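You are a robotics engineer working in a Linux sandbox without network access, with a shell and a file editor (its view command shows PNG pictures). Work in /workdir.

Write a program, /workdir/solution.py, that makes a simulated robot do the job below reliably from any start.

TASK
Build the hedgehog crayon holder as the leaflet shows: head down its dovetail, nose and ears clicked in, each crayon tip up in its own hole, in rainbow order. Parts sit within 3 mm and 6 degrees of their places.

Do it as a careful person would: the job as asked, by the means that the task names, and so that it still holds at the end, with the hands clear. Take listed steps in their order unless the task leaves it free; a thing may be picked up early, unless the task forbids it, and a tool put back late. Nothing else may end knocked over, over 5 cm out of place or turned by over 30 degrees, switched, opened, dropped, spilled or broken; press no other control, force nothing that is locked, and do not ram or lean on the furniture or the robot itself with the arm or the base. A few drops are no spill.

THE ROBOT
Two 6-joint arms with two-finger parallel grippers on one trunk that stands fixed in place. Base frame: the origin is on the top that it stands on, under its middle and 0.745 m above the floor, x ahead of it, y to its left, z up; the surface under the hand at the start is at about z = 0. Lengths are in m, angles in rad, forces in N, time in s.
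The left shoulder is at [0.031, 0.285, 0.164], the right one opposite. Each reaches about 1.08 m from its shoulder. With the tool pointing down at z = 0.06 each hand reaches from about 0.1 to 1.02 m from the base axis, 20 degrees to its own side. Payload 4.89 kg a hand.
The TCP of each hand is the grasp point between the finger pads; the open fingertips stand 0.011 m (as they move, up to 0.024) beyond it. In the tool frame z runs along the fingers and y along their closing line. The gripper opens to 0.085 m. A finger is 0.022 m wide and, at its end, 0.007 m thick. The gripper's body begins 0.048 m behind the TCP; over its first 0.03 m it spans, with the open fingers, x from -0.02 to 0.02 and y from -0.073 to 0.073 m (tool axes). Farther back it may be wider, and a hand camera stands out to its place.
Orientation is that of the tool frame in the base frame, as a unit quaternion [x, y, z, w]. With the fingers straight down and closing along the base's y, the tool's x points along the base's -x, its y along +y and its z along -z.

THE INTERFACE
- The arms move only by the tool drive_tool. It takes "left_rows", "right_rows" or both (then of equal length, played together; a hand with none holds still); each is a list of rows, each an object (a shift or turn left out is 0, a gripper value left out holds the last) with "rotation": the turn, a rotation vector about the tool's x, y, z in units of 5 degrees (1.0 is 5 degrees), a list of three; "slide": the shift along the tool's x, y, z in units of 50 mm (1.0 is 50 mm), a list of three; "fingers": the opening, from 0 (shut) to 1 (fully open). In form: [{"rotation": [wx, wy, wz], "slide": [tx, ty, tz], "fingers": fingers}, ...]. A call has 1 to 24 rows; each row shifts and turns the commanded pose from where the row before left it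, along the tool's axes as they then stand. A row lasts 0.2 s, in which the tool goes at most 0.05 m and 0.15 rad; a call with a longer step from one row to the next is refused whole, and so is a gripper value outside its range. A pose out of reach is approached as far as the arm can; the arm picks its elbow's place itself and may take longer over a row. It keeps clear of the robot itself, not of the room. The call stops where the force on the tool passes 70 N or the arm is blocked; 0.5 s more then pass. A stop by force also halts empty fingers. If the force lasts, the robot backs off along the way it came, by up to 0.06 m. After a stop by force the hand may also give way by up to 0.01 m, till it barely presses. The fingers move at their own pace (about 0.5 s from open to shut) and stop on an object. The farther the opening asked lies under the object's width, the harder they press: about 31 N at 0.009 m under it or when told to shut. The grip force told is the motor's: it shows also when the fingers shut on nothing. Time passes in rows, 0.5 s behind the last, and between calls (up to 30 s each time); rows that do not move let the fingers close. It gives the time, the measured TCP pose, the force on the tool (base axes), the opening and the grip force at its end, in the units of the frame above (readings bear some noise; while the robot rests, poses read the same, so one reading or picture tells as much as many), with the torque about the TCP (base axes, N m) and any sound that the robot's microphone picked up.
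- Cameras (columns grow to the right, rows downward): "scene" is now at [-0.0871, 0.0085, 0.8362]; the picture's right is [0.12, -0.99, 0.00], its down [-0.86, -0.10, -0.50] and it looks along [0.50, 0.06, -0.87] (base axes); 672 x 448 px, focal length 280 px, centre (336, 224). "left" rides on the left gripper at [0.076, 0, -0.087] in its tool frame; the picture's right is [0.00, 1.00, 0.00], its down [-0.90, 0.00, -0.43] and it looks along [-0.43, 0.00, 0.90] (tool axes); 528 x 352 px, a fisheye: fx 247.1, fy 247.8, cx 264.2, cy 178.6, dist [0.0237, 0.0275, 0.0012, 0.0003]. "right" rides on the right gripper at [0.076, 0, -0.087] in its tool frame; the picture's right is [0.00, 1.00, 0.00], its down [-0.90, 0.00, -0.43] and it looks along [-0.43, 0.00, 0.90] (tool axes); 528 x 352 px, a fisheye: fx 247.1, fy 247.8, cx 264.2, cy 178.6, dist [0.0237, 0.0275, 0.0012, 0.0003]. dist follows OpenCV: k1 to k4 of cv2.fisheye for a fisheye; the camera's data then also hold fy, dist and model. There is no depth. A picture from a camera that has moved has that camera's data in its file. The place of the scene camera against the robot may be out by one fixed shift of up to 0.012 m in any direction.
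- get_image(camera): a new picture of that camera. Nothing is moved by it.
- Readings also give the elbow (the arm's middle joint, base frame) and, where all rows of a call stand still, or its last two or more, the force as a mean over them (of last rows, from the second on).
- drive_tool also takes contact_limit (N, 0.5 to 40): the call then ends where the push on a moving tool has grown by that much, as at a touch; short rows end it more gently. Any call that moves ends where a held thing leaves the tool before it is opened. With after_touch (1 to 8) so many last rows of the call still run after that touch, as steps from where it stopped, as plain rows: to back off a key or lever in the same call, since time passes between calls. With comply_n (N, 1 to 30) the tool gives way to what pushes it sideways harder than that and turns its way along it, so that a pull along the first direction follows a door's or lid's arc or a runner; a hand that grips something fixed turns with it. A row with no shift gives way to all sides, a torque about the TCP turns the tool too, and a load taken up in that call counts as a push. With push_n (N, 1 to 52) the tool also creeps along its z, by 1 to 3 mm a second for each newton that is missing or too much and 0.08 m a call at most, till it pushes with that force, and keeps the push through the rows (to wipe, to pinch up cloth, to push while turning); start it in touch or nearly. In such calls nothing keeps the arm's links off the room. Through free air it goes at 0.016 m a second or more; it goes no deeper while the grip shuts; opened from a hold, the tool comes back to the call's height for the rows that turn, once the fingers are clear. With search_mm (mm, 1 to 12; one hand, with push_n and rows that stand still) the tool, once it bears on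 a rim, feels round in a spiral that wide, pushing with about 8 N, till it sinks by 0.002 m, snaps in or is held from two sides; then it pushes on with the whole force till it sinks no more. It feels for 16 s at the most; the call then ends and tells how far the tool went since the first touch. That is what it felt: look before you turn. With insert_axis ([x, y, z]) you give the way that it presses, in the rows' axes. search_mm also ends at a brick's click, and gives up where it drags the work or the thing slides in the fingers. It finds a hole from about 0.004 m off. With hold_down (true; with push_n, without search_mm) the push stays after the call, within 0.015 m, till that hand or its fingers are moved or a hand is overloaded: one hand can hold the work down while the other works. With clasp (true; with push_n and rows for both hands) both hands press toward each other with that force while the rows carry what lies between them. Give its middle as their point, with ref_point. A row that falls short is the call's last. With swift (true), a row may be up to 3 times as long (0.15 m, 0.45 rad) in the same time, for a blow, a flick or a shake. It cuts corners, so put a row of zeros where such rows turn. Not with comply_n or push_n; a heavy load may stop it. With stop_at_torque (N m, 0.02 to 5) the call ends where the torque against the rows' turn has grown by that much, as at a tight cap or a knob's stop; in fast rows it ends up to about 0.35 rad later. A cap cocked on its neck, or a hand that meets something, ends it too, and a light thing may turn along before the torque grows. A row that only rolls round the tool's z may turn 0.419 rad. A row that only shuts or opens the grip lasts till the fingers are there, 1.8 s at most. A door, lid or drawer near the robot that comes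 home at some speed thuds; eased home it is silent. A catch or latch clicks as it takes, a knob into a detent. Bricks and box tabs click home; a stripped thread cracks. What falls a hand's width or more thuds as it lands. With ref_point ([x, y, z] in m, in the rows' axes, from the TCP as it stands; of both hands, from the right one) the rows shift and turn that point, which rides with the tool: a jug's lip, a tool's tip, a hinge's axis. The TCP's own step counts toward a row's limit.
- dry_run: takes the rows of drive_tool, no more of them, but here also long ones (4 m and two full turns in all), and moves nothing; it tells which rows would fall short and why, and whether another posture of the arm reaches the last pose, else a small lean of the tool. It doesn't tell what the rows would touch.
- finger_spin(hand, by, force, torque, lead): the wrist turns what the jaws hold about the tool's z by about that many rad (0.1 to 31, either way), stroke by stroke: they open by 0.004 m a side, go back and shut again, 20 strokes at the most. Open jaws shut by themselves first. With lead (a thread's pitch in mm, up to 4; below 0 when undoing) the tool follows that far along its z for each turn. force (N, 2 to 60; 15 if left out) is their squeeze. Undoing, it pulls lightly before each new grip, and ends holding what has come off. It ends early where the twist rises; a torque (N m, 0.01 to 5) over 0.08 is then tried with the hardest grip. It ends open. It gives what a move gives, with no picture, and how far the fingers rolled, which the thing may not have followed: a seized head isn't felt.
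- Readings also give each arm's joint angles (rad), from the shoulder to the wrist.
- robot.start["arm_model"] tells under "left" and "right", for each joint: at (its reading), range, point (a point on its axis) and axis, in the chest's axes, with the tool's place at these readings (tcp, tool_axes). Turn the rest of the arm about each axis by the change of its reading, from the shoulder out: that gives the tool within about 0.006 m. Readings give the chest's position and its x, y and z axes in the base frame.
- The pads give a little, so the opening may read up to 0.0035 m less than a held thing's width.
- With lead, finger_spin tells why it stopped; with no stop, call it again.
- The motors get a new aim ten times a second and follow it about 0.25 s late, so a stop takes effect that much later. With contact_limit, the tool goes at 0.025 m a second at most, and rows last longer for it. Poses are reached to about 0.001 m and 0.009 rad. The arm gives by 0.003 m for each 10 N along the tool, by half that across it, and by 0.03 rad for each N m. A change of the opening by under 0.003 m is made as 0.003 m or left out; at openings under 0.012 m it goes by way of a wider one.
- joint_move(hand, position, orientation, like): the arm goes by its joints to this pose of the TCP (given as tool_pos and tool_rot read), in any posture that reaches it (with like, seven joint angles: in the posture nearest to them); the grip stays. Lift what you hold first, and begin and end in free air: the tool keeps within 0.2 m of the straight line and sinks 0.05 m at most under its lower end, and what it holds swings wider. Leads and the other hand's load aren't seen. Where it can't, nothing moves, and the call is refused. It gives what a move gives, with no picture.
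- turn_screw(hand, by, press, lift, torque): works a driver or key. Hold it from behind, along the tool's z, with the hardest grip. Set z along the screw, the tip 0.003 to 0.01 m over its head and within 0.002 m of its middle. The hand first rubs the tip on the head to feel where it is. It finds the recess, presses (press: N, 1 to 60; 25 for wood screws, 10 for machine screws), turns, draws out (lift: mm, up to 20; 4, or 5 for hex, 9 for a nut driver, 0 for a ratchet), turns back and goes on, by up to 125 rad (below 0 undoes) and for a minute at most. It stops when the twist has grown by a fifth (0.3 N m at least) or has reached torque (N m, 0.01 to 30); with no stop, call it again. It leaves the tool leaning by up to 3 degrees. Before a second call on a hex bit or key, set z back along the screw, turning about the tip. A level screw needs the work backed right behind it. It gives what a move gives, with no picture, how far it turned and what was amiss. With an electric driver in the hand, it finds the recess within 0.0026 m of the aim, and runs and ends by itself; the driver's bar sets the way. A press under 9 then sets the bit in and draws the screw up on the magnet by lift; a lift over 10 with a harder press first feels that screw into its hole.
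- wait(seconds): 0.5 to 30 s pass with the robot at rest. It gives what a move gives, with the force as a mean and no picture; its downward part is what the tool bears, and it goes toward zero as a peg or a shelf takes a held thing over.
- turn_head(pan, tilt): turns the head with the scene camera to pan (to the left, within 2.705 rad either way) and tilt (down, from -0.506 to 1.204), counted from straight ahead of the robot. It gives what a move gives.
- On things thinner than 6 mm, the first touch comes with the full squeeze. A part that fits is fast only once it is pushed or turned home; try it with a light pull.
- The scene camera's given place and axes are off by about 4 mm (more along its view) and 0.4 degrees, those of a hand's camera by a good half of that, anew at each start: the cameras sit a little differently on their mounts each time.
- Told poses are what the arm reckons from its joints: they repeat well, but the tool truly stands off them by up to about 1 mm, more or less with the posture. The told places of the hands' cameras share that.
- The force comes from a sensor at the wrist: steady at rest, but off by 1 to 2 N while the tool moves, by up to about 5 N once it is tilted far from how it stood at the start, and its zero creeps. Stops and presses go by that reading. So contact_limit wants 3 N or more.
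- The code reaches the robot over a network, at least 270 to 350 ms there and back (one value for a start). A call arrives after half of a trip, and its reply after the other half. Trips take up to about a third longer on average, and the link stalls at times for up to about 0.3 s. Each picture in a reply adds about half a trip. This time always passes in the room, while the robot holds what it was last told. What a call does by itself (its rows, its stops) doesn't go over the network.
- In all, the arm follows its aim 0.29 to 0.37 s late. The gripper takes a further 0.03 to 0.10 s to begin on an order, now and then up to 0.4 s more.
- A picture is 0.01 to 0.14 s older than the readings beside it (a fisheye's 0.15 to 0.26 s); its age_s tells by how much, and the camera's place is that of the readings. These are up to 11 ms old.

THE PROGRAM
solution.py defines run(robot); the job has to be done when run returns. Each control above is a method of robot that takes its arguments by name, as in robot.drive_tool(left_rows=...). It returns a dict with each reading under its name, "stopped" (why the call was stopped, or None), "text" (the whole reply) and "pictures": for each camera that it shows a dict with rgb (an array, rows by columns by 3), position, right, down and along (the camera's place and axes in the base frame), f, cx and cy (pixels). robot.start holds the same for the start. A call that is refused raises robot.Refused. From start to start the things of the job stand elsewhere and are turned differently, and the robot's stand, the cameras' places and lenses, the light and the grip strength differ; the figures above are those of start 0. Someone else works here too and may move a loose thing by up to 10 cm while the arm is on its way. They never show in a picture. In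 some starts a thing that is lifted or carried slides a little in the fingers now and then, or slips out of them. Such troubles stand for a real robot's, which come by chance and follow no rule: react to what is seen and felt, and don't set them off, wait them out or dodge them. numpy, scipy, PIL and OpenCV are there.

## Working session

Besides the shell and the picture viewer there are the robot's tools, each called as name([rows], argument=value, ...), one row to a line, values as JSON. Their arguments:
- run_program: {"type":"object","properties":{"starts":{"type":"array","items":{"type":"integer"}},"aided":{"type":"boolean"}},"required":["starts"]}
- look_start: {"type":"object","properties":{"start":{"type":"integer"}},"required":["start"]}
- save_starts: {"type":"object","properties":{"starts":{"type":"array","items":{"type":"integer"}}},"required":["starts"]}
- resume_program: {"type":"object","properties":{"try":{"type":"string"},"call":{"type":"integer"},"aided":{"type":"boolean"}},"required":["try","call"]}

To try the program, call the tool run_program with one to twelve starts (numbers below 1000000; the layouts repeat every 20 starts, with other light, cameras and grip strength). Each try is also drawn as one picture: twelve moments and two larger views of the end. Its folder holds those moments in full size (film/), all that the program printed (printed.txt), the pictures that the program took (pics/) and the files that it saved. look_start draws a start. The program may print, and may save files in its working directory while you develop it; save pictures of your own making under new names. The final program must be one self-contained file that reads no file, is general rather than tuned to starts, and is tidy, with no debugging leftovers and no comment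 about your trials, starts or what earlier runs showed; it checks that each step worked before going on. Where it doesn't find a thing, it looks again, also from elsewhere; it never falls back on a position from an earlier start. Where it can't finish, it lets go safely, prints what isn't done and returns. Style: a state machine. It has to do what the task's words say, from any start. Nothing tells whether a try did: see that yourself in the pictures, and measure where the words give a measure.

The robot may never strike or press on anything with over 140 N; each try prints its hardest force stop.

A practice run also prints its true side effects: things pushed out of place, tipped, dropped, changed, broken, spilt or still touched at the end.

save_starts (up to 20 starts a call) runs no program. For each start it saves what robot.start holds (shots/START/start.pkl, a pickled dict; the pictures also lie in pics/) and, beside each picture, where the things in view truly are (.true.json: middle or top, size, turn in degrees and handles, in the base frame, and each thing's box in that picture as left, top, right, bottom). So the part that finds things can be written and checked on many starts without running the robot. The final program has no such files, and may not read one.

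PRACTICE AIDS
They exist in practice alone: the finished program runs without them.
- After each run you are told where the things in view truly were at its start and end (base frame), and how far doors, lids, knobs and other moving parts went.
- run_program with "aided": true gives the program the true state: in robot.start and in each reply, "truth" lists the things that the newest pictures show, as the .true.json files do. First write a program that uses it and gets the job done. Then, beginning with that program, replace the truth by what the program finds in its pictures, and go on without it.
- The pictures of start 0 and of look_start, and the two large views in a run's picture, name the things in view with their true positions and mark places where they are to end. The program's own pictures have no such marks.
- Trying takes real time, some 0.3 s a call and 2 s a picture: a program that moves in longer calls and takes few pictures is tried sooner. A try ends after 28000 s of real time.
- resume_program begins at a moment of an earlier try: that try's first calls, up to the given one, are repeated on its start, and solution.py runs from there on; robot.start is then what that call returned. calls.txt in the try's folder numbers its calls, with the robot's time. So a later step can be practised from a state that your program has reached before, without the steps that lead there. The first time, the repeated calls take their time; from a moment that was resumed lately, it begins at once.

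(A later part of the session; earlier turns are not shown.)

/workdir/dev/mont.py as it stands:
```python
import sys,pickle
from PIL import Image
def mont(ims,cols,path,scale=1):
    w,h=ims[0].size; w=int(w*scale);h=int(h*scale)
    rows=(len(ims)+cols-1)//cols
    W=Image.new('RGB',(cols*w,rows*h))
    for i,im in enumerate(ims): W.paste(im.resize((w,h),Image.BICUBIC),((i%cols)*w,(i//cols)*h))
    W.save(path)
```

```bash
cd /workdir && head -38 runs/004_start0/printed.txt | cut -c1-150; python3 -c "
import sys;sys.path.insert(0,'dev')
from mont import *
L=pickle.load(open('runs/004_start0/log.pkl','rb'))
ims=[Image.fromarray(r['pictures'][c]['rgb']) for n,c,r in L]
mont([i.crop((164,100,364,260)) for i in ims[14:28]],5,'v/a.png',2)
mont(ims[28:],3,'v/b.png',1.2)
"
```

```text
move right [ 0.35 -0.45  0.35] err [-0.3  1.  -0.4] [-0.23 -0.23 -0.11] t 2.2 F [0.2, 0.0, -0.3] w 0.0853
move left [0.36 0.1  0.2 ] err [ 0.5 -0.4  0.3] [-0.11 -0.11  0.11] t 4.6 F [-0.1, -0.2, 0.5] w 0.0853
a [360.5  99.6 200.3] [-0.11 -0.11  0.11] 4.6 [0.508, -0.11, 0.0, 2.058, 1.948, 1.573, 0.508]
wait [360.1  99.8 200.6] [0.   0.   0.11] 6.0 [0.508, -0.112, 0.0, 2.058, 1.946, 1.571, 0.506]
wait [360.   99.8 200.6] [0.   0.   0.11] 7.3 [0.508, -0.112, 0.0, 2.058, 1.946, 1.571, 0.506]
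zero [360.   99.8 200.6] [0.   0.   0.11] 8.5 [0.508, -0.112, 0.0, 2.058, 1.946, 1.571, 0.506]
zero [360.   99.8 200.6] [0.   0.   0.11] 9.7 [0.508, -0.112, 0.0, 2.058, 1.946, 1.571, 0.506]
zero [360.   99.8 200.6] [0.   0.   0.11] 10.9 [0.508, -0.112, 0.0, 2.058, 1.946, 1.571, 0.506]
+.3x [360.   99.8 200.6] [0.   0.   0.11] 12.0 [0.508, -0.112, 0.0, 2.058, 1.946, 1.571, 0.506]
+.3x [360.   99.8 200.6] [0.   0.   0.11] 13.2 [0.508, -0.112, 0.0, 2.058, 1.946, 1.571, 0.506]
+.3x [360.1  99.8 200.6] [0.   0.   0.11] 14.4 [0.508, -0.112, 0.0, 2.058, 1.946, 1.571, 0.506]
+.3x [358.8  99.9 200.3] [0.   0.   0.11] 15.6 [0.51, -0.112, 0.0, 2.059, 1.946, 1.571, 0.508]
+.3x [358.8  99.9 200.4] [0.   0.   0.11] 16.7 [0.51, -0.112, 0.0, 2.059, 1.946, 1.571, 0.508]
+.3x [358.8  99.9 200.4] [0.   0.   0.11] 17.9 [0.51, -0.112, 0.0, 2.059, 1.946, 1.571, 0.508]
-.3x [358.8  99.9 200.4] [0.   0.   0.11] 19.1 [0.51, -0.112, 0.0, 2.059, 1.946, 1.571, 0.508]
-.3x [358.8  99.9 200.4] [0.   0.   0.11] 20.3 [0.51, -0.112, 0.0, 2.059, 1.946, 1.571, 0.508]
-.3x [358.8  99.9 200.4] [0.   0.   0.11] 21.4 [0.51, -0.112, 0.0, 2.059, 1.946, 1.571, 0.508]
-.3x [359.8  99.9 200.6] [0.   0.   0.11] 22.6 [0.508, -0.112, 0.0, 2.058, 1.946, 1.571, 0.506]
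-.3x [359.7  99.9 200.5] [0.   0.   0.11] 23.8 [0.508, -0.112, 0.0, 2.058, 1.946, 1.571, 0.506]
-.3x [359.7  99.9 200.5] [0.   0.   0.11] 25.0 [0.508, -0.112, 0.0, 2.058, 1.946, 1.571, 0.506]
+1y [359.5 101.  200.4] [0.   0.   0.11] 26.2 [0.506, -0.113, 0.0, 2.059, 1.946, 1.571, 0.504]
+1y [360.5 101.9 200.3] [0.   0.   0.11] 27.4 [0.503, -0.113, 0.0, 2.059, 1.946, 1.571, 0.501]
+1y [360.3 103.1 200.5] [0.   0.   0.11] 28.5 [0.501, -0.115, 0.0, 2.061, 1.946, 1.571, 0.499]
-1y [360.5 102.  200.6] [0.   0.   0.11] 29.8 [0.503, -0.113, 0.0, 2.059, 1.946, 1.571, 0.501]
-1y [360.5 100.9 200.5] [0.   0.   0.11] 31.0 [0.504, -0.112, 0.0, 2.058, 1.948, 1.571, 0.503]
-1y [359.8  99.7 200.2] [0.   0.   0.11] 32.1 [0.508, -0.11, 0.0, 2.058, 1.948, 1.571, 0.506]
+10z [359.8  99.9 190.4] [0.   0.   0.11] 33.3 [0.508, -0.101, 0.0, 2.075, 1.976, 1.571, 0.506]
+10z [359.6  99.8 180.2] [0.   0.   0.11] 34.5 [0.508, -0.089, 0.0, 2.094, 2.005, 1.571, 0.506]
+10z [360.2  99.6 170.7] [0.   0.   0.11] 35.6 [0.508, -0.079, 0.0, 2.112, 2.033, 1.571, 0.506]
-10z [359.9  99.6 180.2] [0.   0.   0.11] 36.8 [0.508, -0.089, 0.0, 2.094, 2.005, 1.571, 0.506]
-10z [359.7  99.7 190.2] [0.   0.   0.11] 38.0 [0.508, -0.101, 0.0, 2.077, 1.977, 1.571, 0.506]
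-10z [359.8  99.6 200.3] [0.   0.   0.11] 39.2 [0.508, -0.11, 0.0, 2.058, 1.948, 1.571, 0.506]
move left [0.36 0.1  0.2 ] err [ 0.8 -0.3  0.1] [0.   0.   0.11] t 40.4 F [-0.6, 0.0, -0.6] w 0.0853
move left [0.36 0.1  0.2 ] err [-0.4  0.9 -0.1] [ 0.    0.   -0.46] t 41.5 F [-0.7, -0.4, -0.1] w 0.0853
move left [0.36 0.1  0.2 ] err [-0.2 -0.5  0. ] [0.   0.   0.11] t 42.7 F [-0.6, -0.3, 0.4] w 0.0853
move left [0.36 0.1  0.2 ] err [-0.2 -0.4 -0.1] [0.   0.   0.11] t 43.9 F [-0.5, -0.5, 0.5] w 0.0853
move left [ 0.3435 -0.0415  0.139 ] err [ 0.4  0.7 -0.4] [ 0.14  0.16 -0.27] t 48.9 F [-1.7, -0.2, 1.7] w 0.0853
move left [ 0.3661 -0.0189  0.1355] err [ 0.5 -0.9  0.8] [-0.17 -0.19  0.08] t 52.5 F [-1.4, -0.4, 0.6] w 0.0853
```

View /workdir/v/a.png

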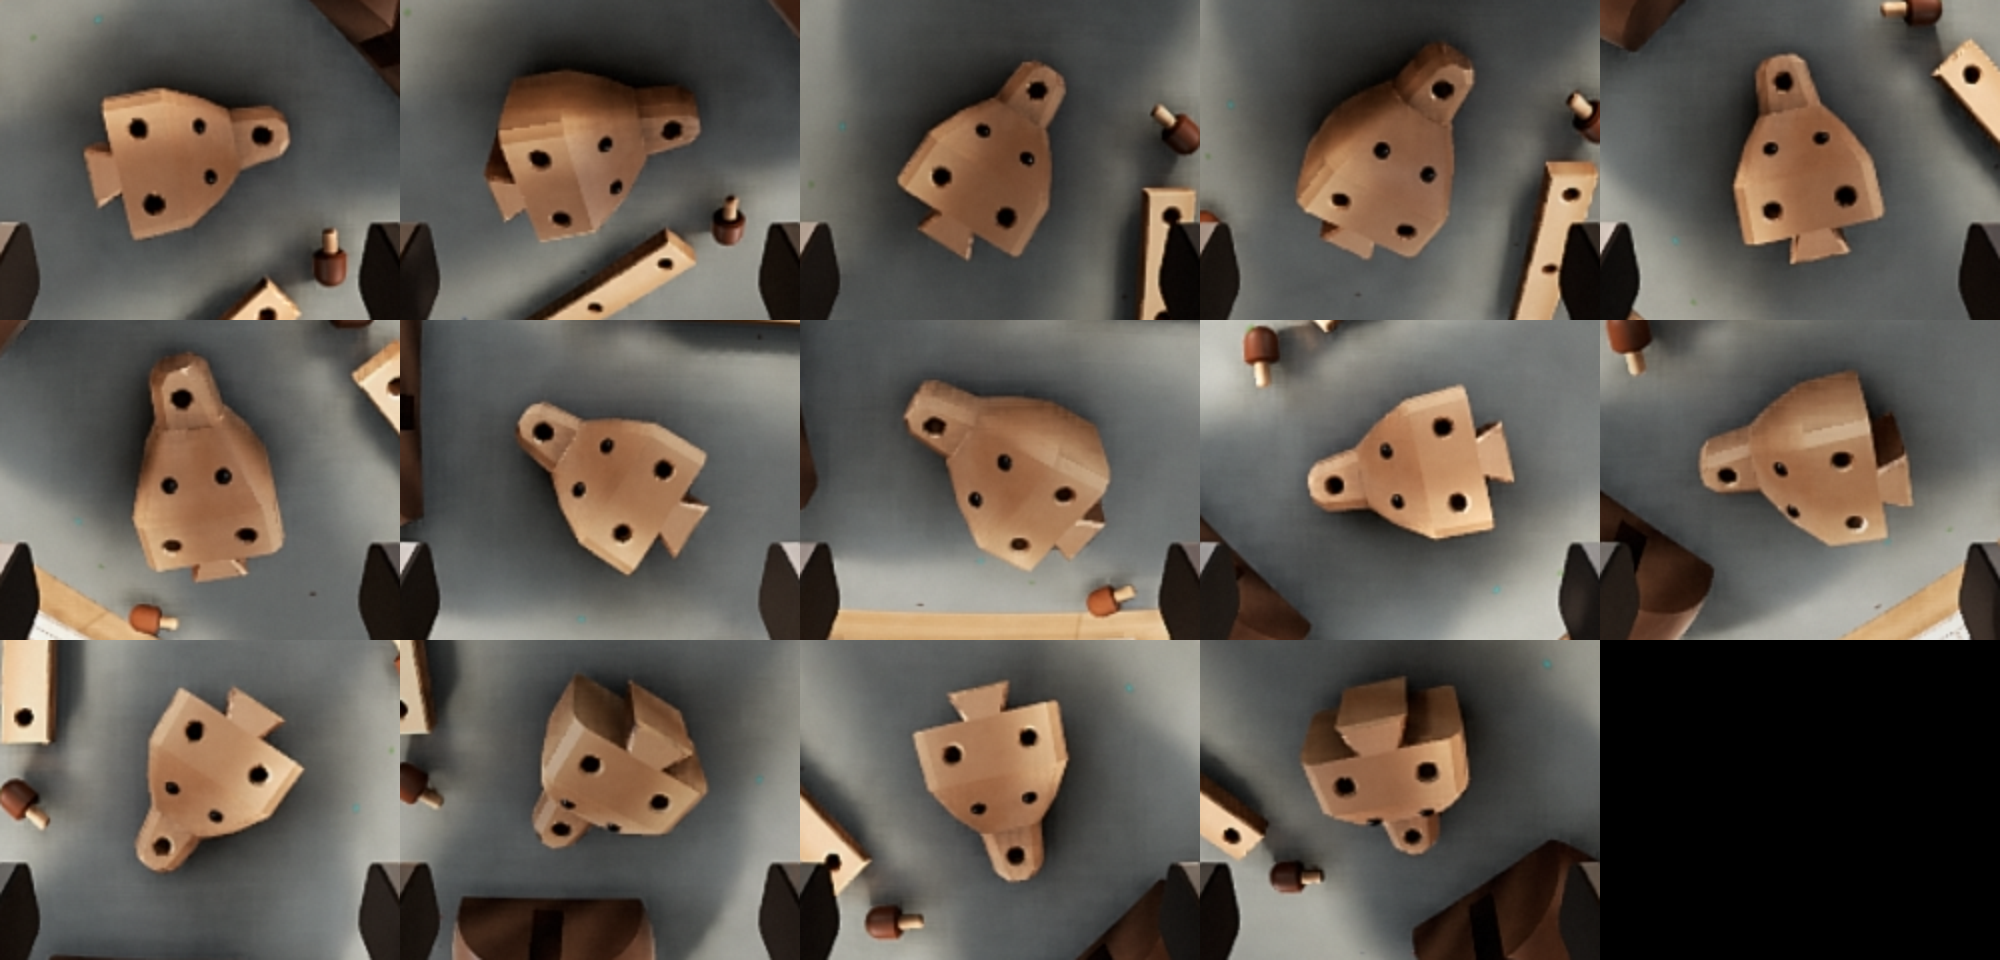

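View /workdir/v/b.png

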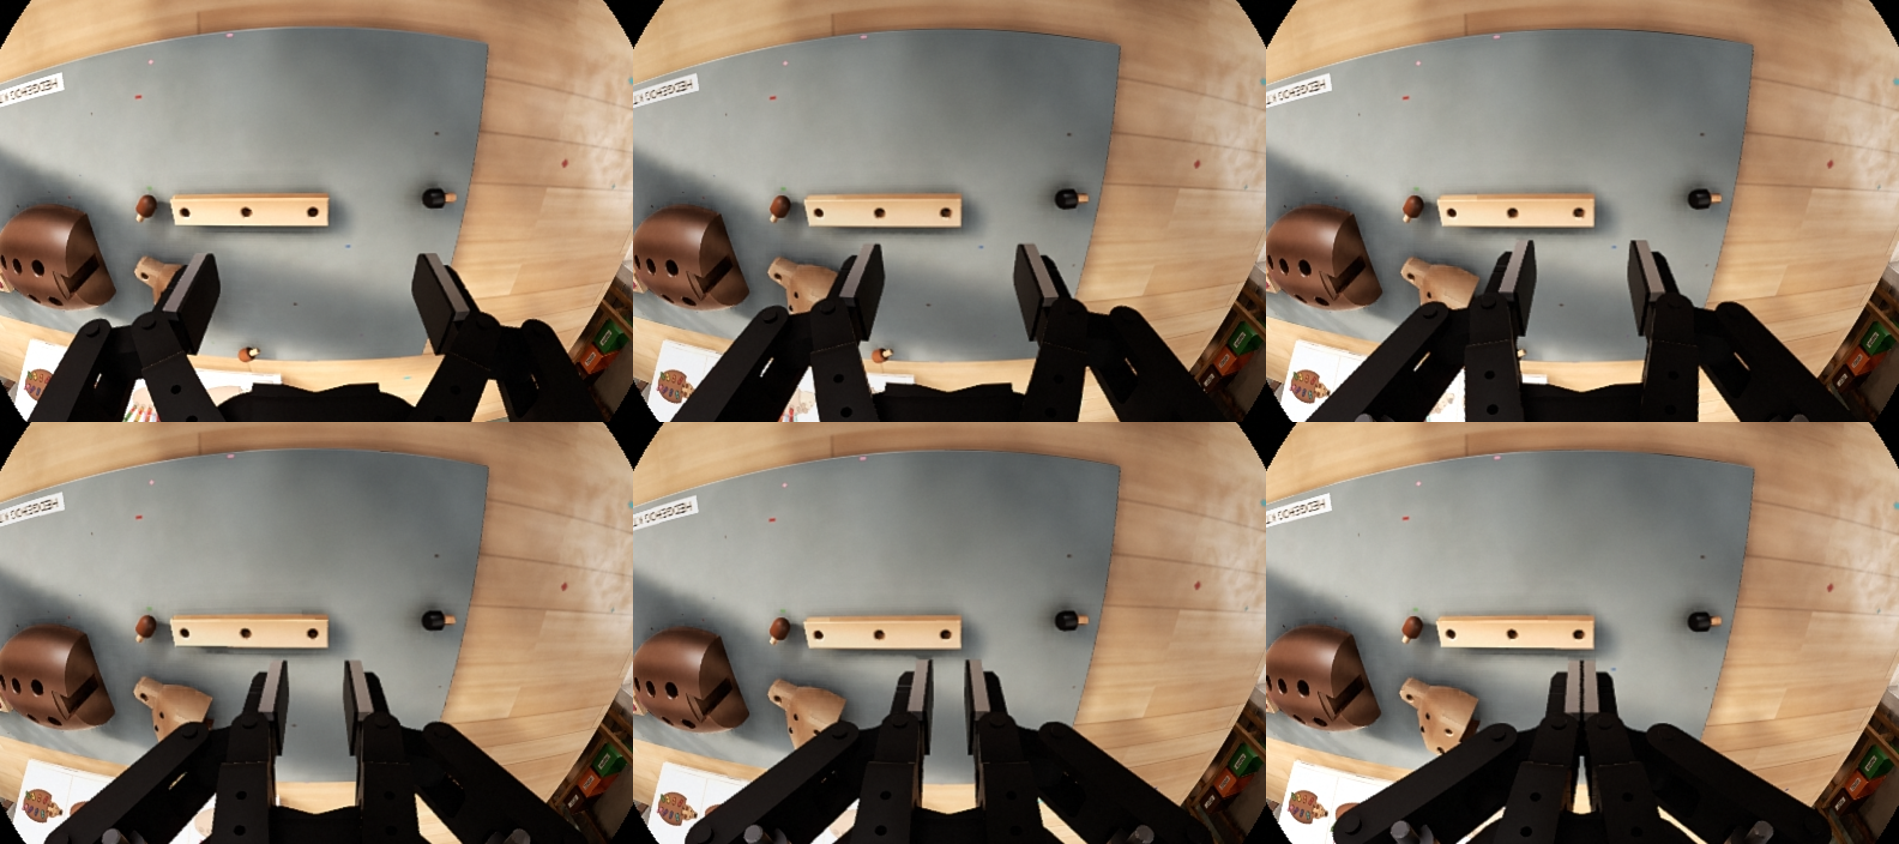

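```bash
cd /workdir && cat > dev/geo.py <<'E'
import numpy as np, cv2, pickle, math
from scipy.spatial.transform import Rotation as Rot
from scipy.optimize import least_squares
def Rz(a): return Rot.from_rotvec([0,0,a]).as_matrix()
class Cam:
    def __init__(s,pic,d=np.zeros(6)):
        s.pic=pic; s.rgb=pic['rgb']
        R=np.array([pic['right'],pic['down'],pic['along']]).T
        u,_,vt=np.linalg.svd(R); s.R0=u@vt; s.p0=np.array(pic['position'])
        s.f=np.array([pic['f'],pic.get('fy',pic['f'])]); s.c=np.array([pic['cx'],pic['cy']]); s.k=pic.get('dist')
        s.set(d)
    def set(s,d):
        s.p=s.p0+s.R0@d[:3]; s.R=s.R0@Rot.from_rotvec(d[3:6]).as_matrix(); return s
    def proj(s,P):
        q=(np.asarray(P)-s.p)@s.R
        if s.k is None: return q[...,:2]/q[...,2:]*s.f+s.c
        r=np.hypot(q[...,0],q[...,1])+1e-12; t=np.arctan2(r,q[...,2]); t2=t*t; k=s.k
        td=t*(1+t2*(k[0]+t2*(k[1]+t2*(k[2]+t2*k[3]))))
        return q[...,:2]*(td/r)[...,None]*s.f+s.c
    def ray(s,uv):
        m=(np.asarray(uv,float)-s.c)/s.f
        if s.k is None: d=np.concatenate([m,np.ones_like(m[...,:1])],-1)
        else:
            td=np.linalg.norm(m,axis=-1)+1e-12; t=td.copy(); k=s.k
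            for _ in range(8):
                t2=t*t; t=t-(t*(1+t2*(k[0]+t2*(k[1]+t2*(k[2]+t2*k[3]))))-td)/(1+t2*(3*k[0]+t2*(5*k[1]+t2*(7*k[2]+t2*9*k[3]))))
            d=np.concatenate([m*(np.sin(t)/td)[...,None],np.cos(t)[...,None]],-1)
        d=d/np.linalg.norm(d,axis=-1,keepdims=True)
        return d@s.R.T
    def onz(s,uv,z):
        d=s.ray(uv); return s.p+d*((z-s.p[2])/d[...,2:])
def rim(cam,uv,rmax,n=32,ch=0):
    """subpixel outline of a dark spot"""
    g=cam.rgb[...,ch].astype(np.float32)
    a=np.arange(n)*2*np.pi/n; r=np.arange(0,rmax,0.1)
    uv=np.array(uv,float)
    for it in range(4):
        X=(uv[0]+np.cos(a)[:,None]*r).astype(np.float32);Y=(uv[1]+np.sin(a)[:,None]*r).astype(np.float32)
        v=cv2.remap(g,X,Y,cv2.INTER_CUBIC)
        lo=np.percentile(v[:,:len(r)//3],30); hi=np.median(v[:,-len(r)//6:],axis=1)
        th=(lo+hi)/2
        i=np.argmax(v>th[:,None],axis=1)
        pts=np.c_[uv[0]+np.cos(a)*r[i],uv[1]+np.sin(a)*r[i]]
        uv=(uv+2*(pts.mean(0)-uv))
    return uv,pts
E
cat > dev/ba1.py <<'E'
from geo import *
from mont import *
L=pickle.load(open('../runs/004_start0/log.pkl','rb'))
cams=[Cam(r['pictures'][c]) for n,c,r in L]
c=cams[6]
g=c.rgb[...,0]
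m=(g<cv2.medianBlur(g,31)*0.4).astype(np.uint8)
n,lab,st,ce=cv2.connectedComponentsWithStats(m)
for i in range(1,n):
    if 60<st[i,4]<500: print(st[i],c.onz(ce[i],0.06).round(4))
c=cams[20]
g=c.rgb[...,0]
m=(g<cv2.medianBlur(g,15)*0.5).astype(np.uint8)
n,lab,st,ce=cv2.connectedComponentsWithStats(m)
for i in range(1,n):
    if 12<st[i,4]<150 and np.hypot(*(ce[i]-c.c))<70: print(st[i],c.onz(ce[i],0.049).round(4),c.onz(ce[i],0.03).round(4))
ims=[Image.fromarray((255*(cams[i].rgb/255.)**0.5).astype(np.uint8)).crop((164,100,384,250)) for i in (6,7,2,11)]
mont(ims,2,'../v/a.png',4.2)
E
cd dev && python3 ba1.py
```

```text
[  6   0  20  21 110] [ 0.1407 -0.3513  0.06  ]
[503   0  25  39 239] [0.146  0.3167 0.06  ]
[ 0 22  9 18 70] [ 0.1699 -0.3653  0.06  ]
[124 115  12  14  97] [ 0.318  -0.1357  0.06  ]
[  0 117  44  20 401] [ 0.3102 -0.2909  0.06  ]
[513 129  12  10  96] [0.3144 0.2668 0.06  ]
[257 142  19  18 269] [ 0.3441 -0.0194  0.06  ]
[295 143  19  17 249] [0.3444 0.0103 0.06  ]
[221 144  17  17 219] [ 0.3453 -0.0479  0.06  ]
[193 149  13  16 153] [ 0.3484 -0.0717  0.06  ]
[193 186  13  15 152] [ 0.3771 -0.0717  0.06  ]
[221 189  16  17 217] [ 0.38   -0.0482  0.06  ]
[257 191  18  18 253] [ 0.3814 -0.0196  0.06  ]
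[296 190  17  18 237] [0.3811 0.0102 0.06  ]
[372 195  13  22  73] [0.387  0.0731 0.06  ]
[168 212  15  37 171] [ 0.4024 -0.0919  0.06  ]
[132 221  24  20  96] [ 0.411  -0.1213  0.06  ]
[147 261  21  35 198] [ 0.4559 -0.1147  0.06  ]
[363 261  17  35 102] [0.4509 0.0722 0.06  ]
[ 71 273  31  47 316] [ 0.4838 -0.1936  0.06  ]
[103 293  16  26 187] [ 0.4871 -0.1655  0.06  ]
[408 293  26  33 304] [0.4909 0.1276 0.06  ]
[  0 317  21  35 186] [ 0.5803 -0.368   0.06  ]
[509 320  19  32 206] [0.5832 0.3294 0.06  ]
[182 331  16  14  71] [ 0.5108 -0.09    0.06  ]
[231 151  10   9  68] [0.372 0.101 0.049] [0.3721 0.0987 0.03  ]
[264 160   7   7  34] [0.3771 0.1228 0.049 ] [0.3777 0.1229 0.03  ]
[291 170   9   9  59] [0.385  0.1425 0.049 ] [0.3865 0.1448 0.03  ]
[235 175   5   7  15] [0.3872 0.1022 0.049 ] [0.389 0.1   0.03 ]
[250 181   6   7  30] [0.3921 0.1131 0.049 ] [0.3944 0.1122 0.03  ]
[306 185   5   6  19] [0.3948 0.1516 0.049 ] [0.3974 0.155  0.03  ]
[271 202   8   9  53] [0.4075 0.1283 0.049 ] [0.4115 0.1291 0.03  ]
[291 208   4   5  17] [0.4105 0.1412 0.049 ] [0.4148 0.1434 0.03  ]
```

View /workdir/v/a.png

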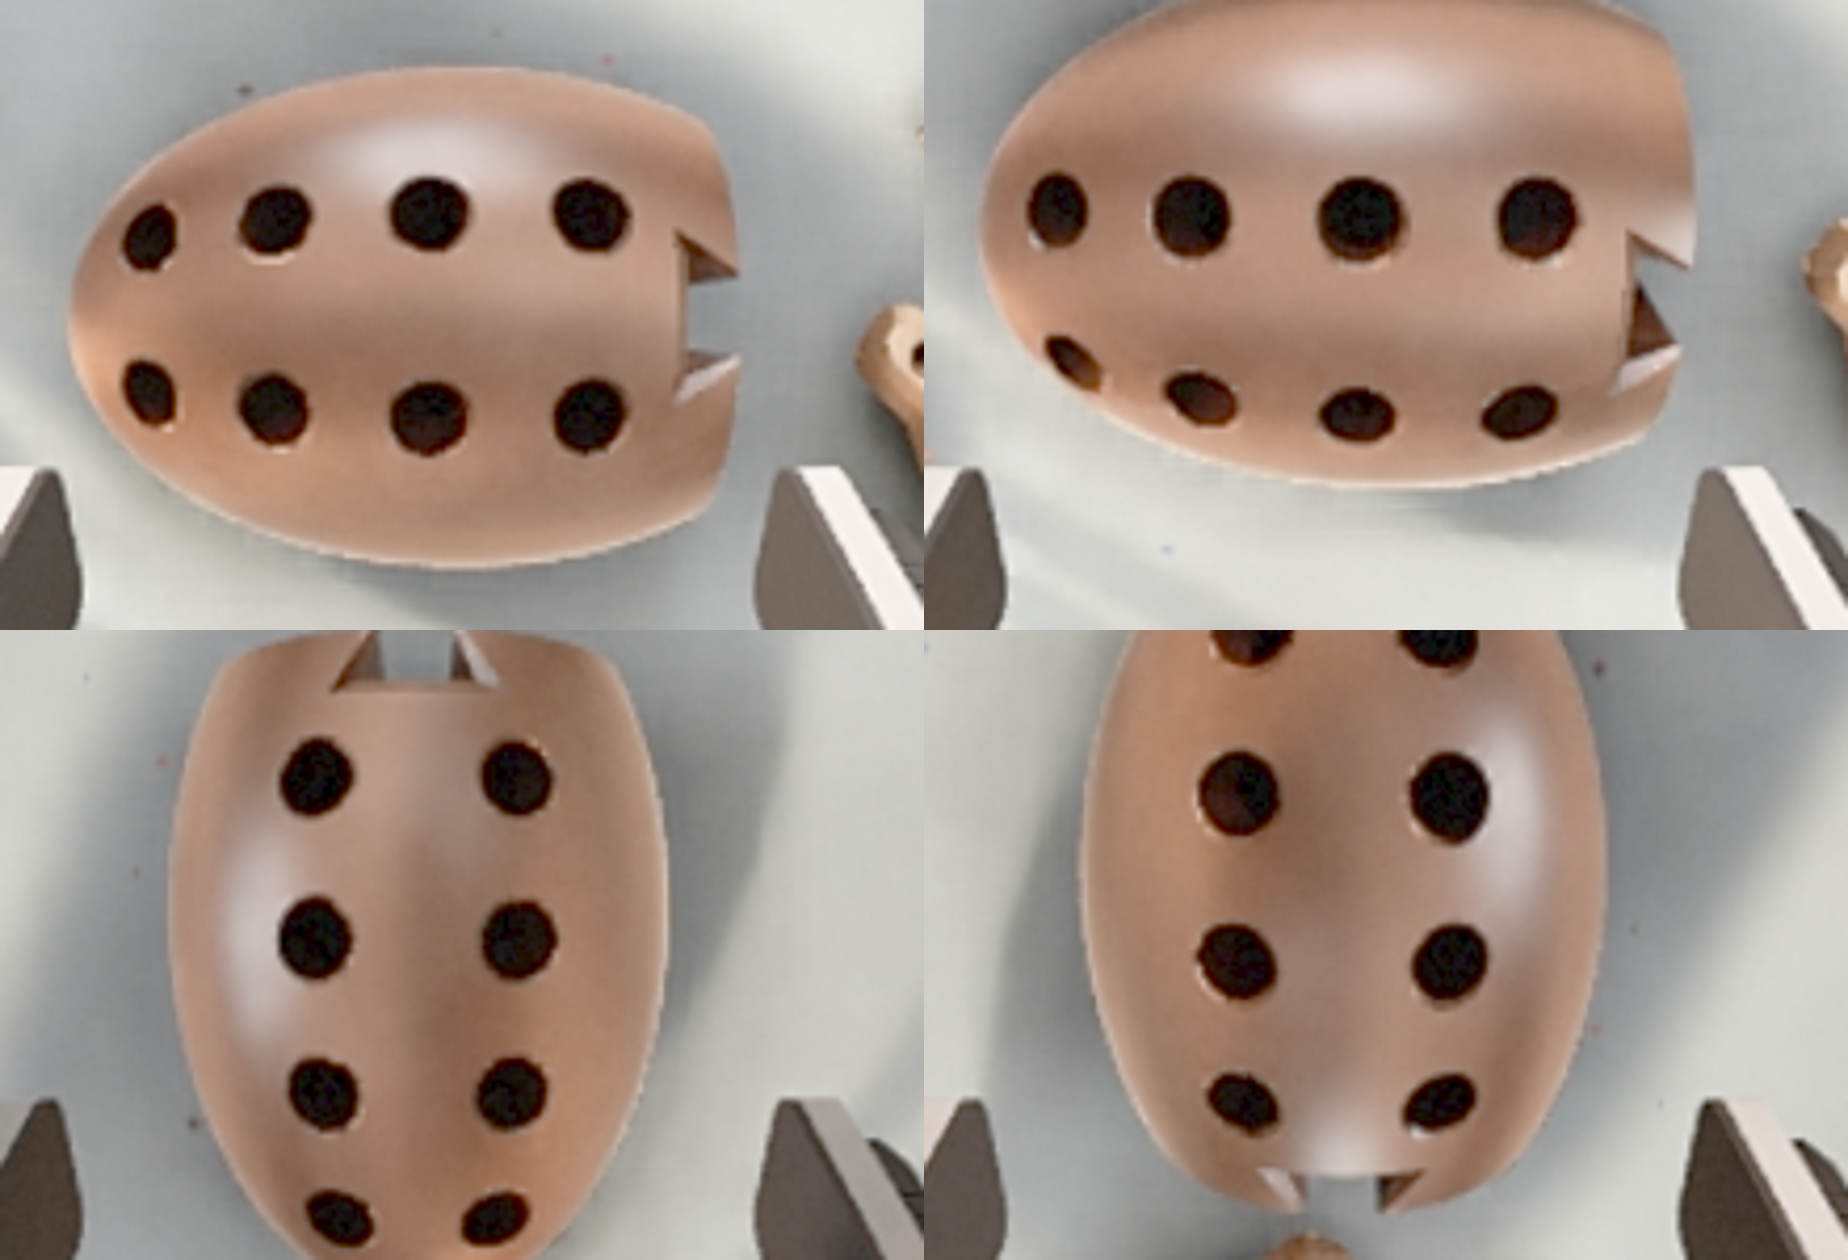

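```bash
cd /workdir/dev && cat > ba1.py <<'E'
from geo import *
from mont import *
np.set_printoptions(suppress=True,linewidth=160)
L=pickle.load(open('../runs/004_start0/log.pkl','rb'))
cams=[Cam(r['pictures'][c]) for n,c,r in L[:28]]
P=[[0.363+s*w,y,z] for s in (1,-1) for w,y,z in ((.0185,.010,.061),(.0185,-.0195,.063),(.018,-.049,.058),(.016,-.076,.048))]
P+=[[.385,.1425,.049],[.4075,.1283,.049],[.3774,.1228,.04],[.393,.1127,.04],[.372,.098,.026]]
P=np.array(P); rad=[.0075]*8+[.0033]*2+[.0025]*2+[.0033]
d=np.zeros(6)
for it in range(4):
    obs=[]
    for i,c in enumerate(cams):
        c.set(d)
        for j in (range(8) if i<14 else range(8,13)):
            uv=c.proj(P[j]); r=rad[j]*247/np.linalg.norm(P[j]-c.p)
            g=cv2.GaussianBlur(c.rgb[...,0].astype(np.float32),(0,0),r/2)
            w=int(r*0.8+3); x,y=np.round(uv).astype(int)
            sub=g[y-w:y+w+1,x-w:x+w+1]; yy,xx=np.unravel_index(sub.argmin(),sub.shape)
            u,pts=rim(c,(x-w+xx,y-w+yy),r*1.3+2.5)
            (ex,ey),(a,b),ang=cv2.fitEllipse(pts.astype(np.float32))
            if min(a,b)/max(a,b)>0.55 and max(a,b)>1.3*r: obs.append((i,j,ex,ey,max(a,b)/247*np.linalg.norm(P[j]-c.p),pts))
    def res(x):
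        for c in cams: c.set(x[:6])
        Q=x[6:].reshape(-1,3)
        return np.concatenate([cams[i].proj(Q[j])-(u,v) for i,j,u,v,_,_ in obs]+[x[:3]/0.004*.3])
    s=least_squares(res,np.r_[d,P.ravel()],loss='soft_l1',f_scale=0.4,x_scale=1e-3)
    d=s.x[:6];P=s.x[6:].reshape(-1,3)
    print(len(obs),np.sqrt(np.mean(s.fun**2)),(d[:3]*1000).round(2),np.degrees(d[3:]).round(2))
r=s.fun[:-3].reshape(-1,2)
for i in range(28):
    m=[k for k,o in enumerate(obs) if o[0]==i]; print(i,len(m),r[m].mean(0).round(2),r[m].std(0).round(2),end=' | ')
print()
for j in range(13): print(j,(P[j]*1000).round(2),np.round(1000*np.median([o[4] for o in obs if o[1]==j]),2))
cov=np.linalg.inv(s.jac.T@s.jac)*0.09; print(np.sqrt(np.diag(cov))[:9]*1000)
pickle.dump((d,P,obs),open('ba1.pkl','wb'))
E
python3 ba1.py
```

```text
172 0.23909028552899045 [-0.66  1.5  -3.22] [-0.3   0.45 -0.13]
172 0.2386695922581031 [-0.66  1.49 -3.17] [-0.3   0.45 -0.12]
172 0.23875352265527605 [-0.66  1.49 -3.17] [-0.3   0.45 -0.12]
172 0.23875352221185267 [-0.66  1.49 -3.17] [-0.3   0.45 -0.12]
0 8 [-0.16 -0.02] [0.13 0.1 ] | 1 6 [-0.24  0.18] [0.05 0.17] | 2 8 [0.06 0.17] [0.1  0.17] | 3 6 [0.05 0.04] [0.16 0.18] | 4 8 [-0.12  0.08] [0.23 0.17] | 5 7 [0.2  0.19] [0.14 0.15] | 6 8 [ 0.34 -0.07] [0.12 0.21] | 7 7 [-0.15  0.  ] [0.04 0.18] | 8 8 [0.15 0.14] [0.28 0.17] | 9 8 [-0.01 -0.2 ] [0.17 0.19] | 10 8 [0.15 0.06] [0.18 0.15] | 11 8 [-0.06  0.02] [0.14 0.1 ] | 12 8 [-0.16  0.01] [0.16 0.15] | 13 8 [ 0.12 -0.2 ] [0.22 0.1 ] | 14 5 [ 0.32 -0.38] [0.21 0.19] | 15 5 [-0.41  0.08] [0.29 0.09] | 16 5 [-0.26  0.12] [0.1  0.08] | 17 5 [-0.3   0.17] [0.16 0.07] | 18 5 [ 0.16 -0.07] [0.14 0.17] | 19 5 [ 0.07 -0.13] [0.18 0.13] | 20 5 [ 0.12 -0.31] [0.3  0.09] | 21 5 [-0.11 -0.1 ] [0.08 0.15] | 22 5 [-0.05 -0.23] [0.12 0.09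] | 23 4 [ 0.12 -0.09] [0.16 0.16] | 24 5 [0.24 0.08] [0.17 0.16] | 25 4 [-0.38  0.22] [0.29 0.38] | 26 5 [0.2  0.06] [0.08 0.14] | 27 3 [-0.03 -0.04] [0.24 0.07] | 
0 [383.73  11.62  62.24] 15.25
1 [383.82 -18.53  63.31] 14.98
2 [382.92 -47.6   59.19] 14.79
3 [380.86 -74.4   48.84] 15.01
4 [346.43  11.53  61.75] 15.3
5 [346.44 -18.3   63.06] 15.57
6 [347.46 -47.21  59.17] 15.09
7 [349.53 -74.12  48.91] 15.1
8 [387.05 144.19  49.04] 6.96
9 [410.02 129.36  49.  ] 6.71
10 [379.2  123.64  41.69] 5.55
11 [395.36 113.38  41.66] 5.55
12 [374.22  98.39  25.12] 7.66
[0.42386026 0.4302573  2.99359808 2.18772548 2.30077812 6.23557975 0.35127846 0.53400274 0.28423443]
```

```bash
cd /workdir/dev && cat > leaf.py <<'E'
from geo import *
from mont import *
L=pickle.load(open('../runs/003_start0/log.pkl','rb'))
d,_,_=pickle.load(open('ba1.pkl','rb'))
cams=[Cam(r['pictures'][c],d) for n,c,r in L]
def rect(c,o,ex,ey,W,H,s):
    u,v=np.meshgrid((np.arange(W)-W/2)*s,(np.arange(H)-H/2)*s)
    uv=c.proj(o+u[...,None]*ex+v[...,None]*ey).astype(np.float32)
    return cv2.remap(c.rgb,uv[...,0],uv[...,1],cv2.INTER_CUBIC)
a=np.radians(55)
ims=[]
for i,y in ((5,-0.15),(6,-0.05),(8,0.15)):
    im=rect(cams[i],np.array([0.585,y,0.07]),np.array([0.015,-1,0]),-np.array([np.cos(a),0,np.sin(a)]),660,660,0.00018)
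    ims.append(Image.fromarray(im))
mont(ims,3,'../v/a.png',1)
E
python3 leaf.py
```

```text
(no output)
```

View /workdir/v/a.png

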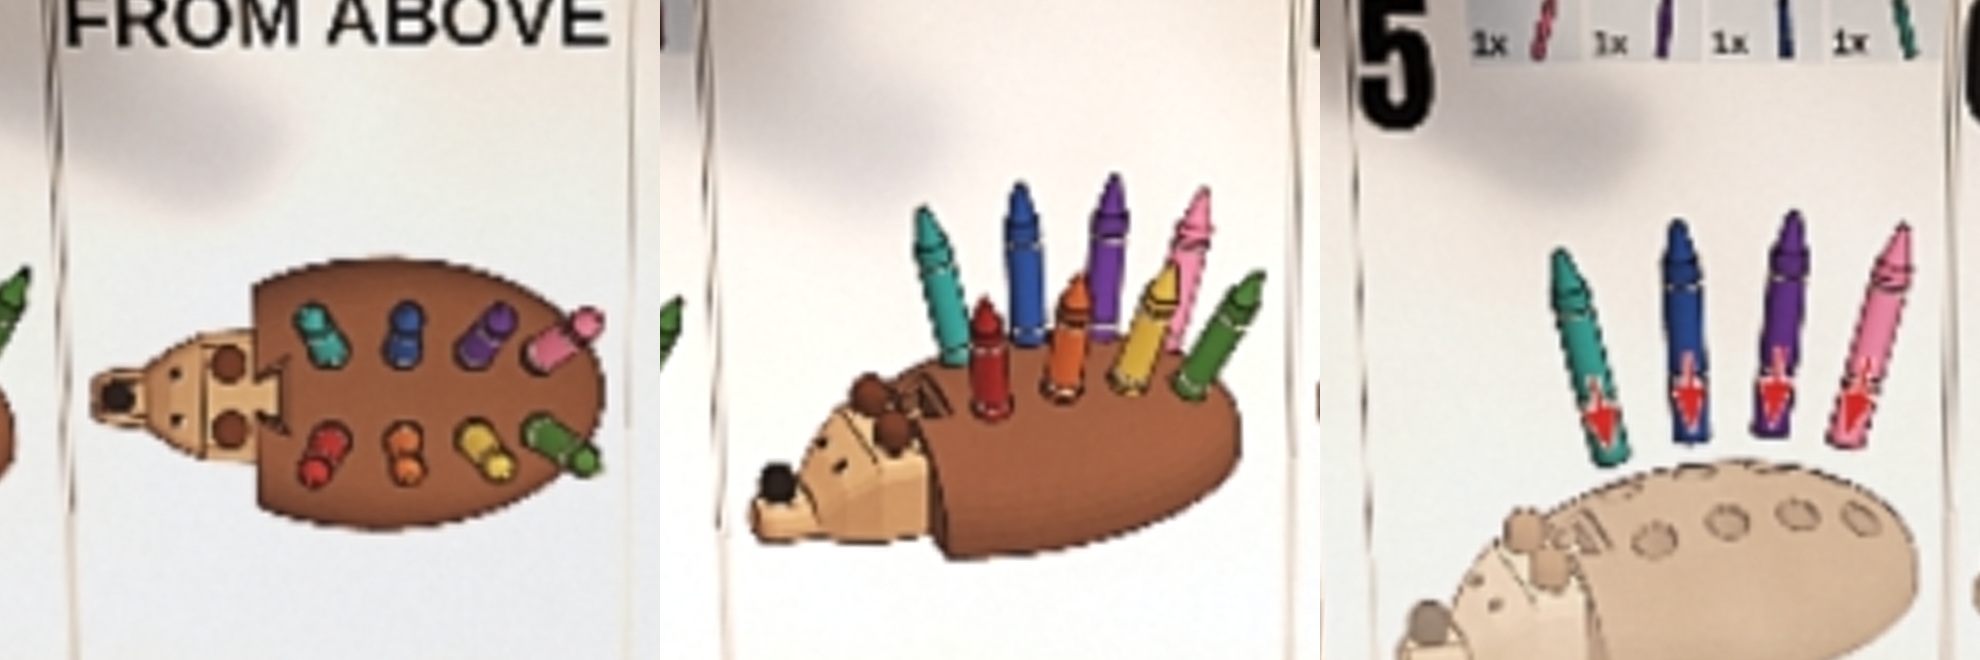

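```bash
cd /workdir && cat > dev/base.py <<'E'
import math, pickle, os, sys
import numpy as np
from scipy.spatial.transform import Rotation as Rot
np.set_printoptions(suppress=True,linewidth=170)
def Rz(a): return Rot.from_rotvec([0,0,a]).as_matrix()
def Ry(a): return Rot.from_rotvec([0,a,0]).as_matrix()
def Rx(a): return Rot.from_rotvec([a,0,0]).as_matrix()
DOWN=np.diag([-1.0,1.0,-1.0])
CAM_P=np.array([0.076,0,-0.087])
CAM_A=np.array([-0.4305,0,0.9026])
D=math.radians
def V(*a): return np.array(a,float)
class Bot:
    def __init__(s,robot):
        s.r=robot; s.last=robot.start; s.log=[]
        s.cmd={h:s.pose(h) for h in ('left','right')}
    def pose(s,h):
        return np.array(s.last[h+'_tool_pos'],float),Rot.from_quat(s.last[h+'_tool_rot']).as_matrix()
    def rows(s,p0,R0,p1,R1,step=0.04,astep=0.12,fingers=None):
        rv=Rot.from_matrix(R0.T@R1).as_rotvec()
        n=max(1,math.ceil(np.linalg.norm(p1-p0)/step),math.ceil(np.linalg.norm(rv)/astep))
        out=[];R=R0
        for i in range(n):
            row={'slide':list(map(float,R.T@(p1-p0)/n/0.05)),'rotation':list(map(float,rv/n/D(5)))}
            if fingers is not None: row['fingers']=fingers
            out.append(row); R=R@Rot.from_rotvec(rv/n).as_matrix()
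        return out
    def drive(s,h,rows,**kw):
        for i in range(0,len(rows),24):
            s.last=s.r.drive_tool(**{h+'_rows':rows[i:i+24]},**kw)
            if s.last['stopped']: print('STOP',s.last['stopped']);break
        if s.last['stopped'] or 'push_n' in kw or 'comply_n' in kw: s.cmd[h]=s.pose(h)
        s.extra()
        return s.last
    def extra(s):
        for l in s.last['text'].split('\n'):
            if not l.startswith(('time','left_','right_','chest','head pan','left joints','right joints')): print('   >>',l)
    def rep(s,h,tag,p,R):
        p1,R1=s.pose(h)
        print(tag,h[0],(p*1000).round(1),'err',((p1-p)*1000).round(1),np.degrees(Rot.from_matrix(R1@R.T).as_rotvec()).round(1),'t',s.last['time'],'F',s.last[h+'_ft_force'],'w',s.last[h+'_width'],s.last[h+'_finger_force'])
    def move(s,h,p,R=None,step=0.04,astep=0.12,fingers=None,hold=0,**kw):
        p0,R0=s.cmd[h]
        if R is None: R=R0
        p=np.array(p,float); s.cmd[h]=(p,R)
        s.drive(h,s.rows(p0,R0,p,R,step,astep,fingers)+[{}]*hold,**kw)
        s.rep(h,'move',p,R)
    def jmove(s,h,p,R):
        p=np.array(p,float)
        s.last=s.r.joint_move(hand=h,position=list(map(float,p)),orientation=list(map(float,Rot.from_matrix(R).as_quat())),like=s.last[h+'_joint angles'])
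        s.cmd[h]=(p,R); s.extra(); s.rep(h,'jmove',p,R)
    def grip(s,h,w):
        s.drive(h,[{'fingers':w/0.085}]); s.rep(h,'grip',*s.cmd[h])
    def snap(s,cam,name=None):
        r=s.r.get_image(camera=cam)
        pic=r['pictures'][cam]
        r['state']=s.last
        s.log.append((name,cam,r))
        pickle.dump(s.log,open('log.pkl','wb'))
        return pic
    def truth(s,key,cam):
        s.snap(cam,key)
        for t in s.log[-1][2].get('truth',[]):
            if key in t['name']: print('   TRUE',t['name'],t['centre'],t['yaw'],t['tilt'],t['foot_top_z'])
    def look(s,h,target,dist,R,name=None):
        cam=np.array(target)-dist*(R@CAM_A)
        s.move(h,cam-R@CAM_P,R,hold=2)
        return s.snap(h,name)
E
cat > dev/e3.py <<'E'
def run(robot):
    b=Bot(robot)
    b.jmove('right',[0.35,-0.45,0.35],DOWN)
    b.jmove('left',[0.36,0.1,0.2],DOWN)
    b.jmove('left',[0.36,0.1,0.19],DOWN)
    b.jmove('left',[0.36,0.1,0.189],DOWN)
    def view(target,dist,yaw,pitch,name):
        R=Rz(D(yaw))@Ry(D(pitch))@DOWN
        b.look('left',target,dist,R,name)
    H=[0.389,0.122,0.03]
    view(H,0.2,-33,-20,'head')
    view(H,0.19,-33,-42,'head')
    view(H,0.2,-78,-35,'head')
    view(H,0.2,-123,-35,'head')
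    view(H,0.2,-123,25,'head')
    view([0.395,0.135,0.049],0.14,-123,25,'head')
    view([0.365,0.035,0.055],0.2,-90,25,'slot')
    view([0.365,0.035,0.055],0.145,-90,25,'slot')
    view([0.365,0.035,0.055],0.16,-90,0,'slot')
    view([0.365,0.035,0.04],0.2,-90,-25,'slot')
    view([0.365,-0.02,0.04],0.24,0,-20,'body')
    view([0.365,-0.02,0.04],0.22,0,-40,'body')
    view([0.313,0.16,0.02],0.22,0,0,'strip')
    view([0.313,0.16,0.02],0.17,0,-30,'strip')
    view([0.313,0.2,0.02],0.17,0,25,'strip')
    view([0.305,0.341,0.016],0.16,0,25,'nose')
    view([0.305,0.341,0.016],0.15,0,-10,'nose')
    view([0.305,0.341,0.016],0.16,0,-35,'nose')
    b.move('left',[0.3,0.35,0.25],DOWN)
    b.jmove('right',[0.32,-0.22,0.2],DOWN)
    def view(target,dist,yaw,pitch,name):
        R=Rz(D(yaw))@Ry(D(pitch))@DOWN
        b.look('right',target,dist,R,name)
    view([0.36,-0.225,0.06],0.24,0,25,'cr')
    view([0.36,-0.225,0.06],0.24,0,0,'cr')
    view([0.31,-0.225,0.06],0.26,0,-20,'cr')
    view([0.22,-0.225,0.06],0.2,0,-30,'cr')
    view([0.22,-0.225,0.06],0.26,0,0,'cr')
    view([0.36,-0.225,0.06],0.24,90,0,'cr')
E
cat dev/base.py dev/e3.py > solution.py
```

```text
(no output)
```

run_program(starts=[0], aided=true)

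```text
start 0: the program ran to its end; ended at 82 s after 54 calls; force stops 0; side effects: none; picture: runs/005_start0/film.png
truly, at the start (base frame, m): hedgehog head middle [0.389, 0.122, 0.029], turned 57.0 degrees; red jumbo crayon middle [0.41, -0.202, 0.053], turned -90.0 degrees; orange jumbo crayon middle [0.31, -0.248, 0.053], turned -90.0 degrees; yellow jumbo crayon middle [0.41, -0.294, 0.053], turned -90.0 degrees; green jumbo crayon middle [0.31, -0.156, 0.053], turned -90.0 degrees; teal jumbo crayon middle [0.31, -0.294, 0.053], turned -90.0 degrees; blue jumbo crayon middle [0.41, -0.248, 0.053], turned -90.0 degrees; purple jumbo crayon middle [0.31, -0.202, 0.053], turned -90.0 degrees; pink jumbo crayon middle [0.41, -0.156, 0.053], turned -90.0 degrees; hedgehog nose middle [0.305, 0.341, 0.016], turned 93.0 degrees; hedgehog ear middle [0.313, 0.114, 0.016], turned 139.0 degrees; hedgehog ear middle [0.48, 0.18, 0.016], turned -58.0 degrees; hedgehog leaflet middle [0.638, 0.0, 0.133], turned -89.0 degrees; hedgehog body middle [0.365, -0.029, 0.038], turned -90.0 degrees
truly, at the end (base frame, m): hedgehog head middle [0.389, 0.122, 0.029], turned 57.0 degrees; red jumbo crayon middle [0.41, -0.202, 0.053], turned -90.0 degrees; orange jumbo crayon middle [0.31, -0.248, 0.053], turned -90.0 degrees; yellow jumbo crayon middle [0.41, -0.294, 0.053], turned -90.0 degrees; green jumbo crayon middle [0.31, -0.156, 0.053], turned -90.0 degrees; teal jumbo crayon middle [0.31, -0.294, 0.053], turned -90.0 degrees; blue jumbo crayon middle [0.41, -0.248, 0.053], turned -90.0 degrees; purple jumbo crayon middle [0.31, -0.202, 0.053], turned -90.0 degrees; pink jumbo crayon middle [0.41, -0.156, 0.053], turned -90.0 degrees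; hedgehog nose middle [0.305, 0.341, 0.016], turned 93.0 degrees; hedgehog ear middle [0.313, 0.114, 0.016], turned 139.0 degrees; hedgehog body middle [0.365, -0.029, 0.038], turned -90.0 degrees; hedgehog kit board middle [0.345, 0.0, 0.013], turned -90.0 degrees; hedgehog leaflet middle [0.638, 0.0, 0.133], turned -89.0 degrees
 0.1] t 17.4 F [-1.6, 0.9, -0.7] w 0.0853 0.0
move l [372.5  96.5 119. ] err [ 8.  -5.5  1.2] [ 3.6  5.7 -0. ] t 21.1 F [-0.9, 1.4, 0.2] w 0.0853 0.1
move l [378.2 109.1  78. ] err [ 4.  -2.4  1.4] [ 3.6  5.7 -0. ] t 23.5 F [-0.7, -0.3, 1.1] w 0.0853 0.1
move l [365.    4.6 144. ] err [ 9.7 -6.4 -4.4] [ 3.9  5.9 -0. ] t 26.4 F [-0.7, 1.4, -1.2] w 0.0853 0.0
move l [365.    4.2  89. ] err [ 4.7 -2.3 -4.2] [ 3.9  5.9 -0. ] t 28.7 F [-0.1, 1.4, -1.0] w 0.0853 0.0
move l [365.   27.9 112.4] err [ 6.6 -4.8 -3.5] [ 4.1  5.7 -0. ] t 31.4 F [-0.7, 0.0, 0.3] w 0.0853 0.0
move l [365.   83.7 120.5] err [ 7.7 -5.4  1.1] [4.1 5.5 0. ] t 34.1 F [-1.5, -1.4, 1.0] w 0.0853 0.1
move l [295.  -20.  152.5] err [11.1 -7.8  0.5] [3.7 5.9 0.1] t 38.8 F [-1.4, -1.2, 1.6] w 0.0853 0.1
move l [279.  -20.  113.4] err [ 7.4 -4.5  2. ] [ 3.7  5.6 -0. ] t 41.4 F [-2.6, -2.0, 4.0] w 0.0853 0.0
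move l [294.3 160.  131.6] err [ 9.1 -6.5 12.7] [3.6 5.7 0. ] t 44.5 F [-0.9, 0.0, -0.2] w 0.0853 0.0
move l [282.2 160.   78.9] err [ 4.5 -3.3 14.1] [ 3.7  5.7 -0.2] t 47.5 F [-1.6, -1.0, 2.6] w 0.0853 0.1
move l [343.6 200.   79. ] err [ 4.7 -2.7 11.4] [ 3.9  5.6 -0. ] t 51.0 F [-1.2, 1.2, -2.3] w 0.0853 0.0
move l [335.7 341.   65. ] err [ 3.6 -2.9 20.8] [ 3.9  5.6 -0. ] t 53.7 F [-0.2, 1.5, -2.2] w 0.0853 0.0
move l [307.8 341.   65.6] err [ 4.2 -2.5 23.8] [3.8 5.6 0.1] t 56.8 F [-0.1, -0.3, 0.5] w 0.0853 0.1
   >> left hand out of reach, approached as far as the arm can: row 2 (row 2: the arm would meet the robot's body; short by 0.005 m and 0.07 rad)
move l [277.9 341.   67.1] err [24.3 -3.1 23.3] [ 3.8 22.7  0.7] t 58.7 F [-0.1, -0.5, 1.8] w 0.0853 0.1
move l [300. 350. 250.] err [ 93.8 -13.8   1.6] [ 3.8 22.4  0.5] t 61.4 F [-1.4, 1.1, -2.4] w 0.0853 0.1
jmove r [ 320. -220.  200.] err [-0.4 -0.3 -0.5] [-0.2  0.  -0.1] t 63.5 F [0.6, -0.5, -0.2] w 0.0853 0.1
move r [ 390. -225.  189.] err [-0.2 -0.2 -0.2] [ 0.2 -0.  -0. ] t 65.7 F [-0.3, 0.9, -1.7] w 0.0853 0.1
move r [ 332.7 -225.   189.6] err [-0.3  0.1  0.3] [-0.2 -0.1  0. ] t 68.4 F [0.4, 0.1, -0.3] w 0.0853 0.0
move r [ 225.7 -225.   186.5] err [ 0.1 -0.3 -0.4] [ 0.1 -0.  -0.1] t 70.9 F [0.1, -0.4, 0.6] w 0.0853 0.1
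move r [ 164.5 -225.   135.9] err [ 1.9 -0.7  2.1] [ 0.3  0.3 -0.1] t 73.2 F [-0.1, -0.8, 0.4] w 0.0853 0.3
move r [ 184.1 -225.   207.7] err [ 2.4 -0.2  1.8] [0.  0.3 0. ] t 76.1 F [0.2, -0.5, -0.6] w 0.0853 0.0
move r [ 360.  -252.3  189.6] err [ 2.9 -0.1  0.5] [-0.1  0.2  0.2] t 80.9 F [-0.2, -0.1, -0.3] w 0.0853 0.0
```

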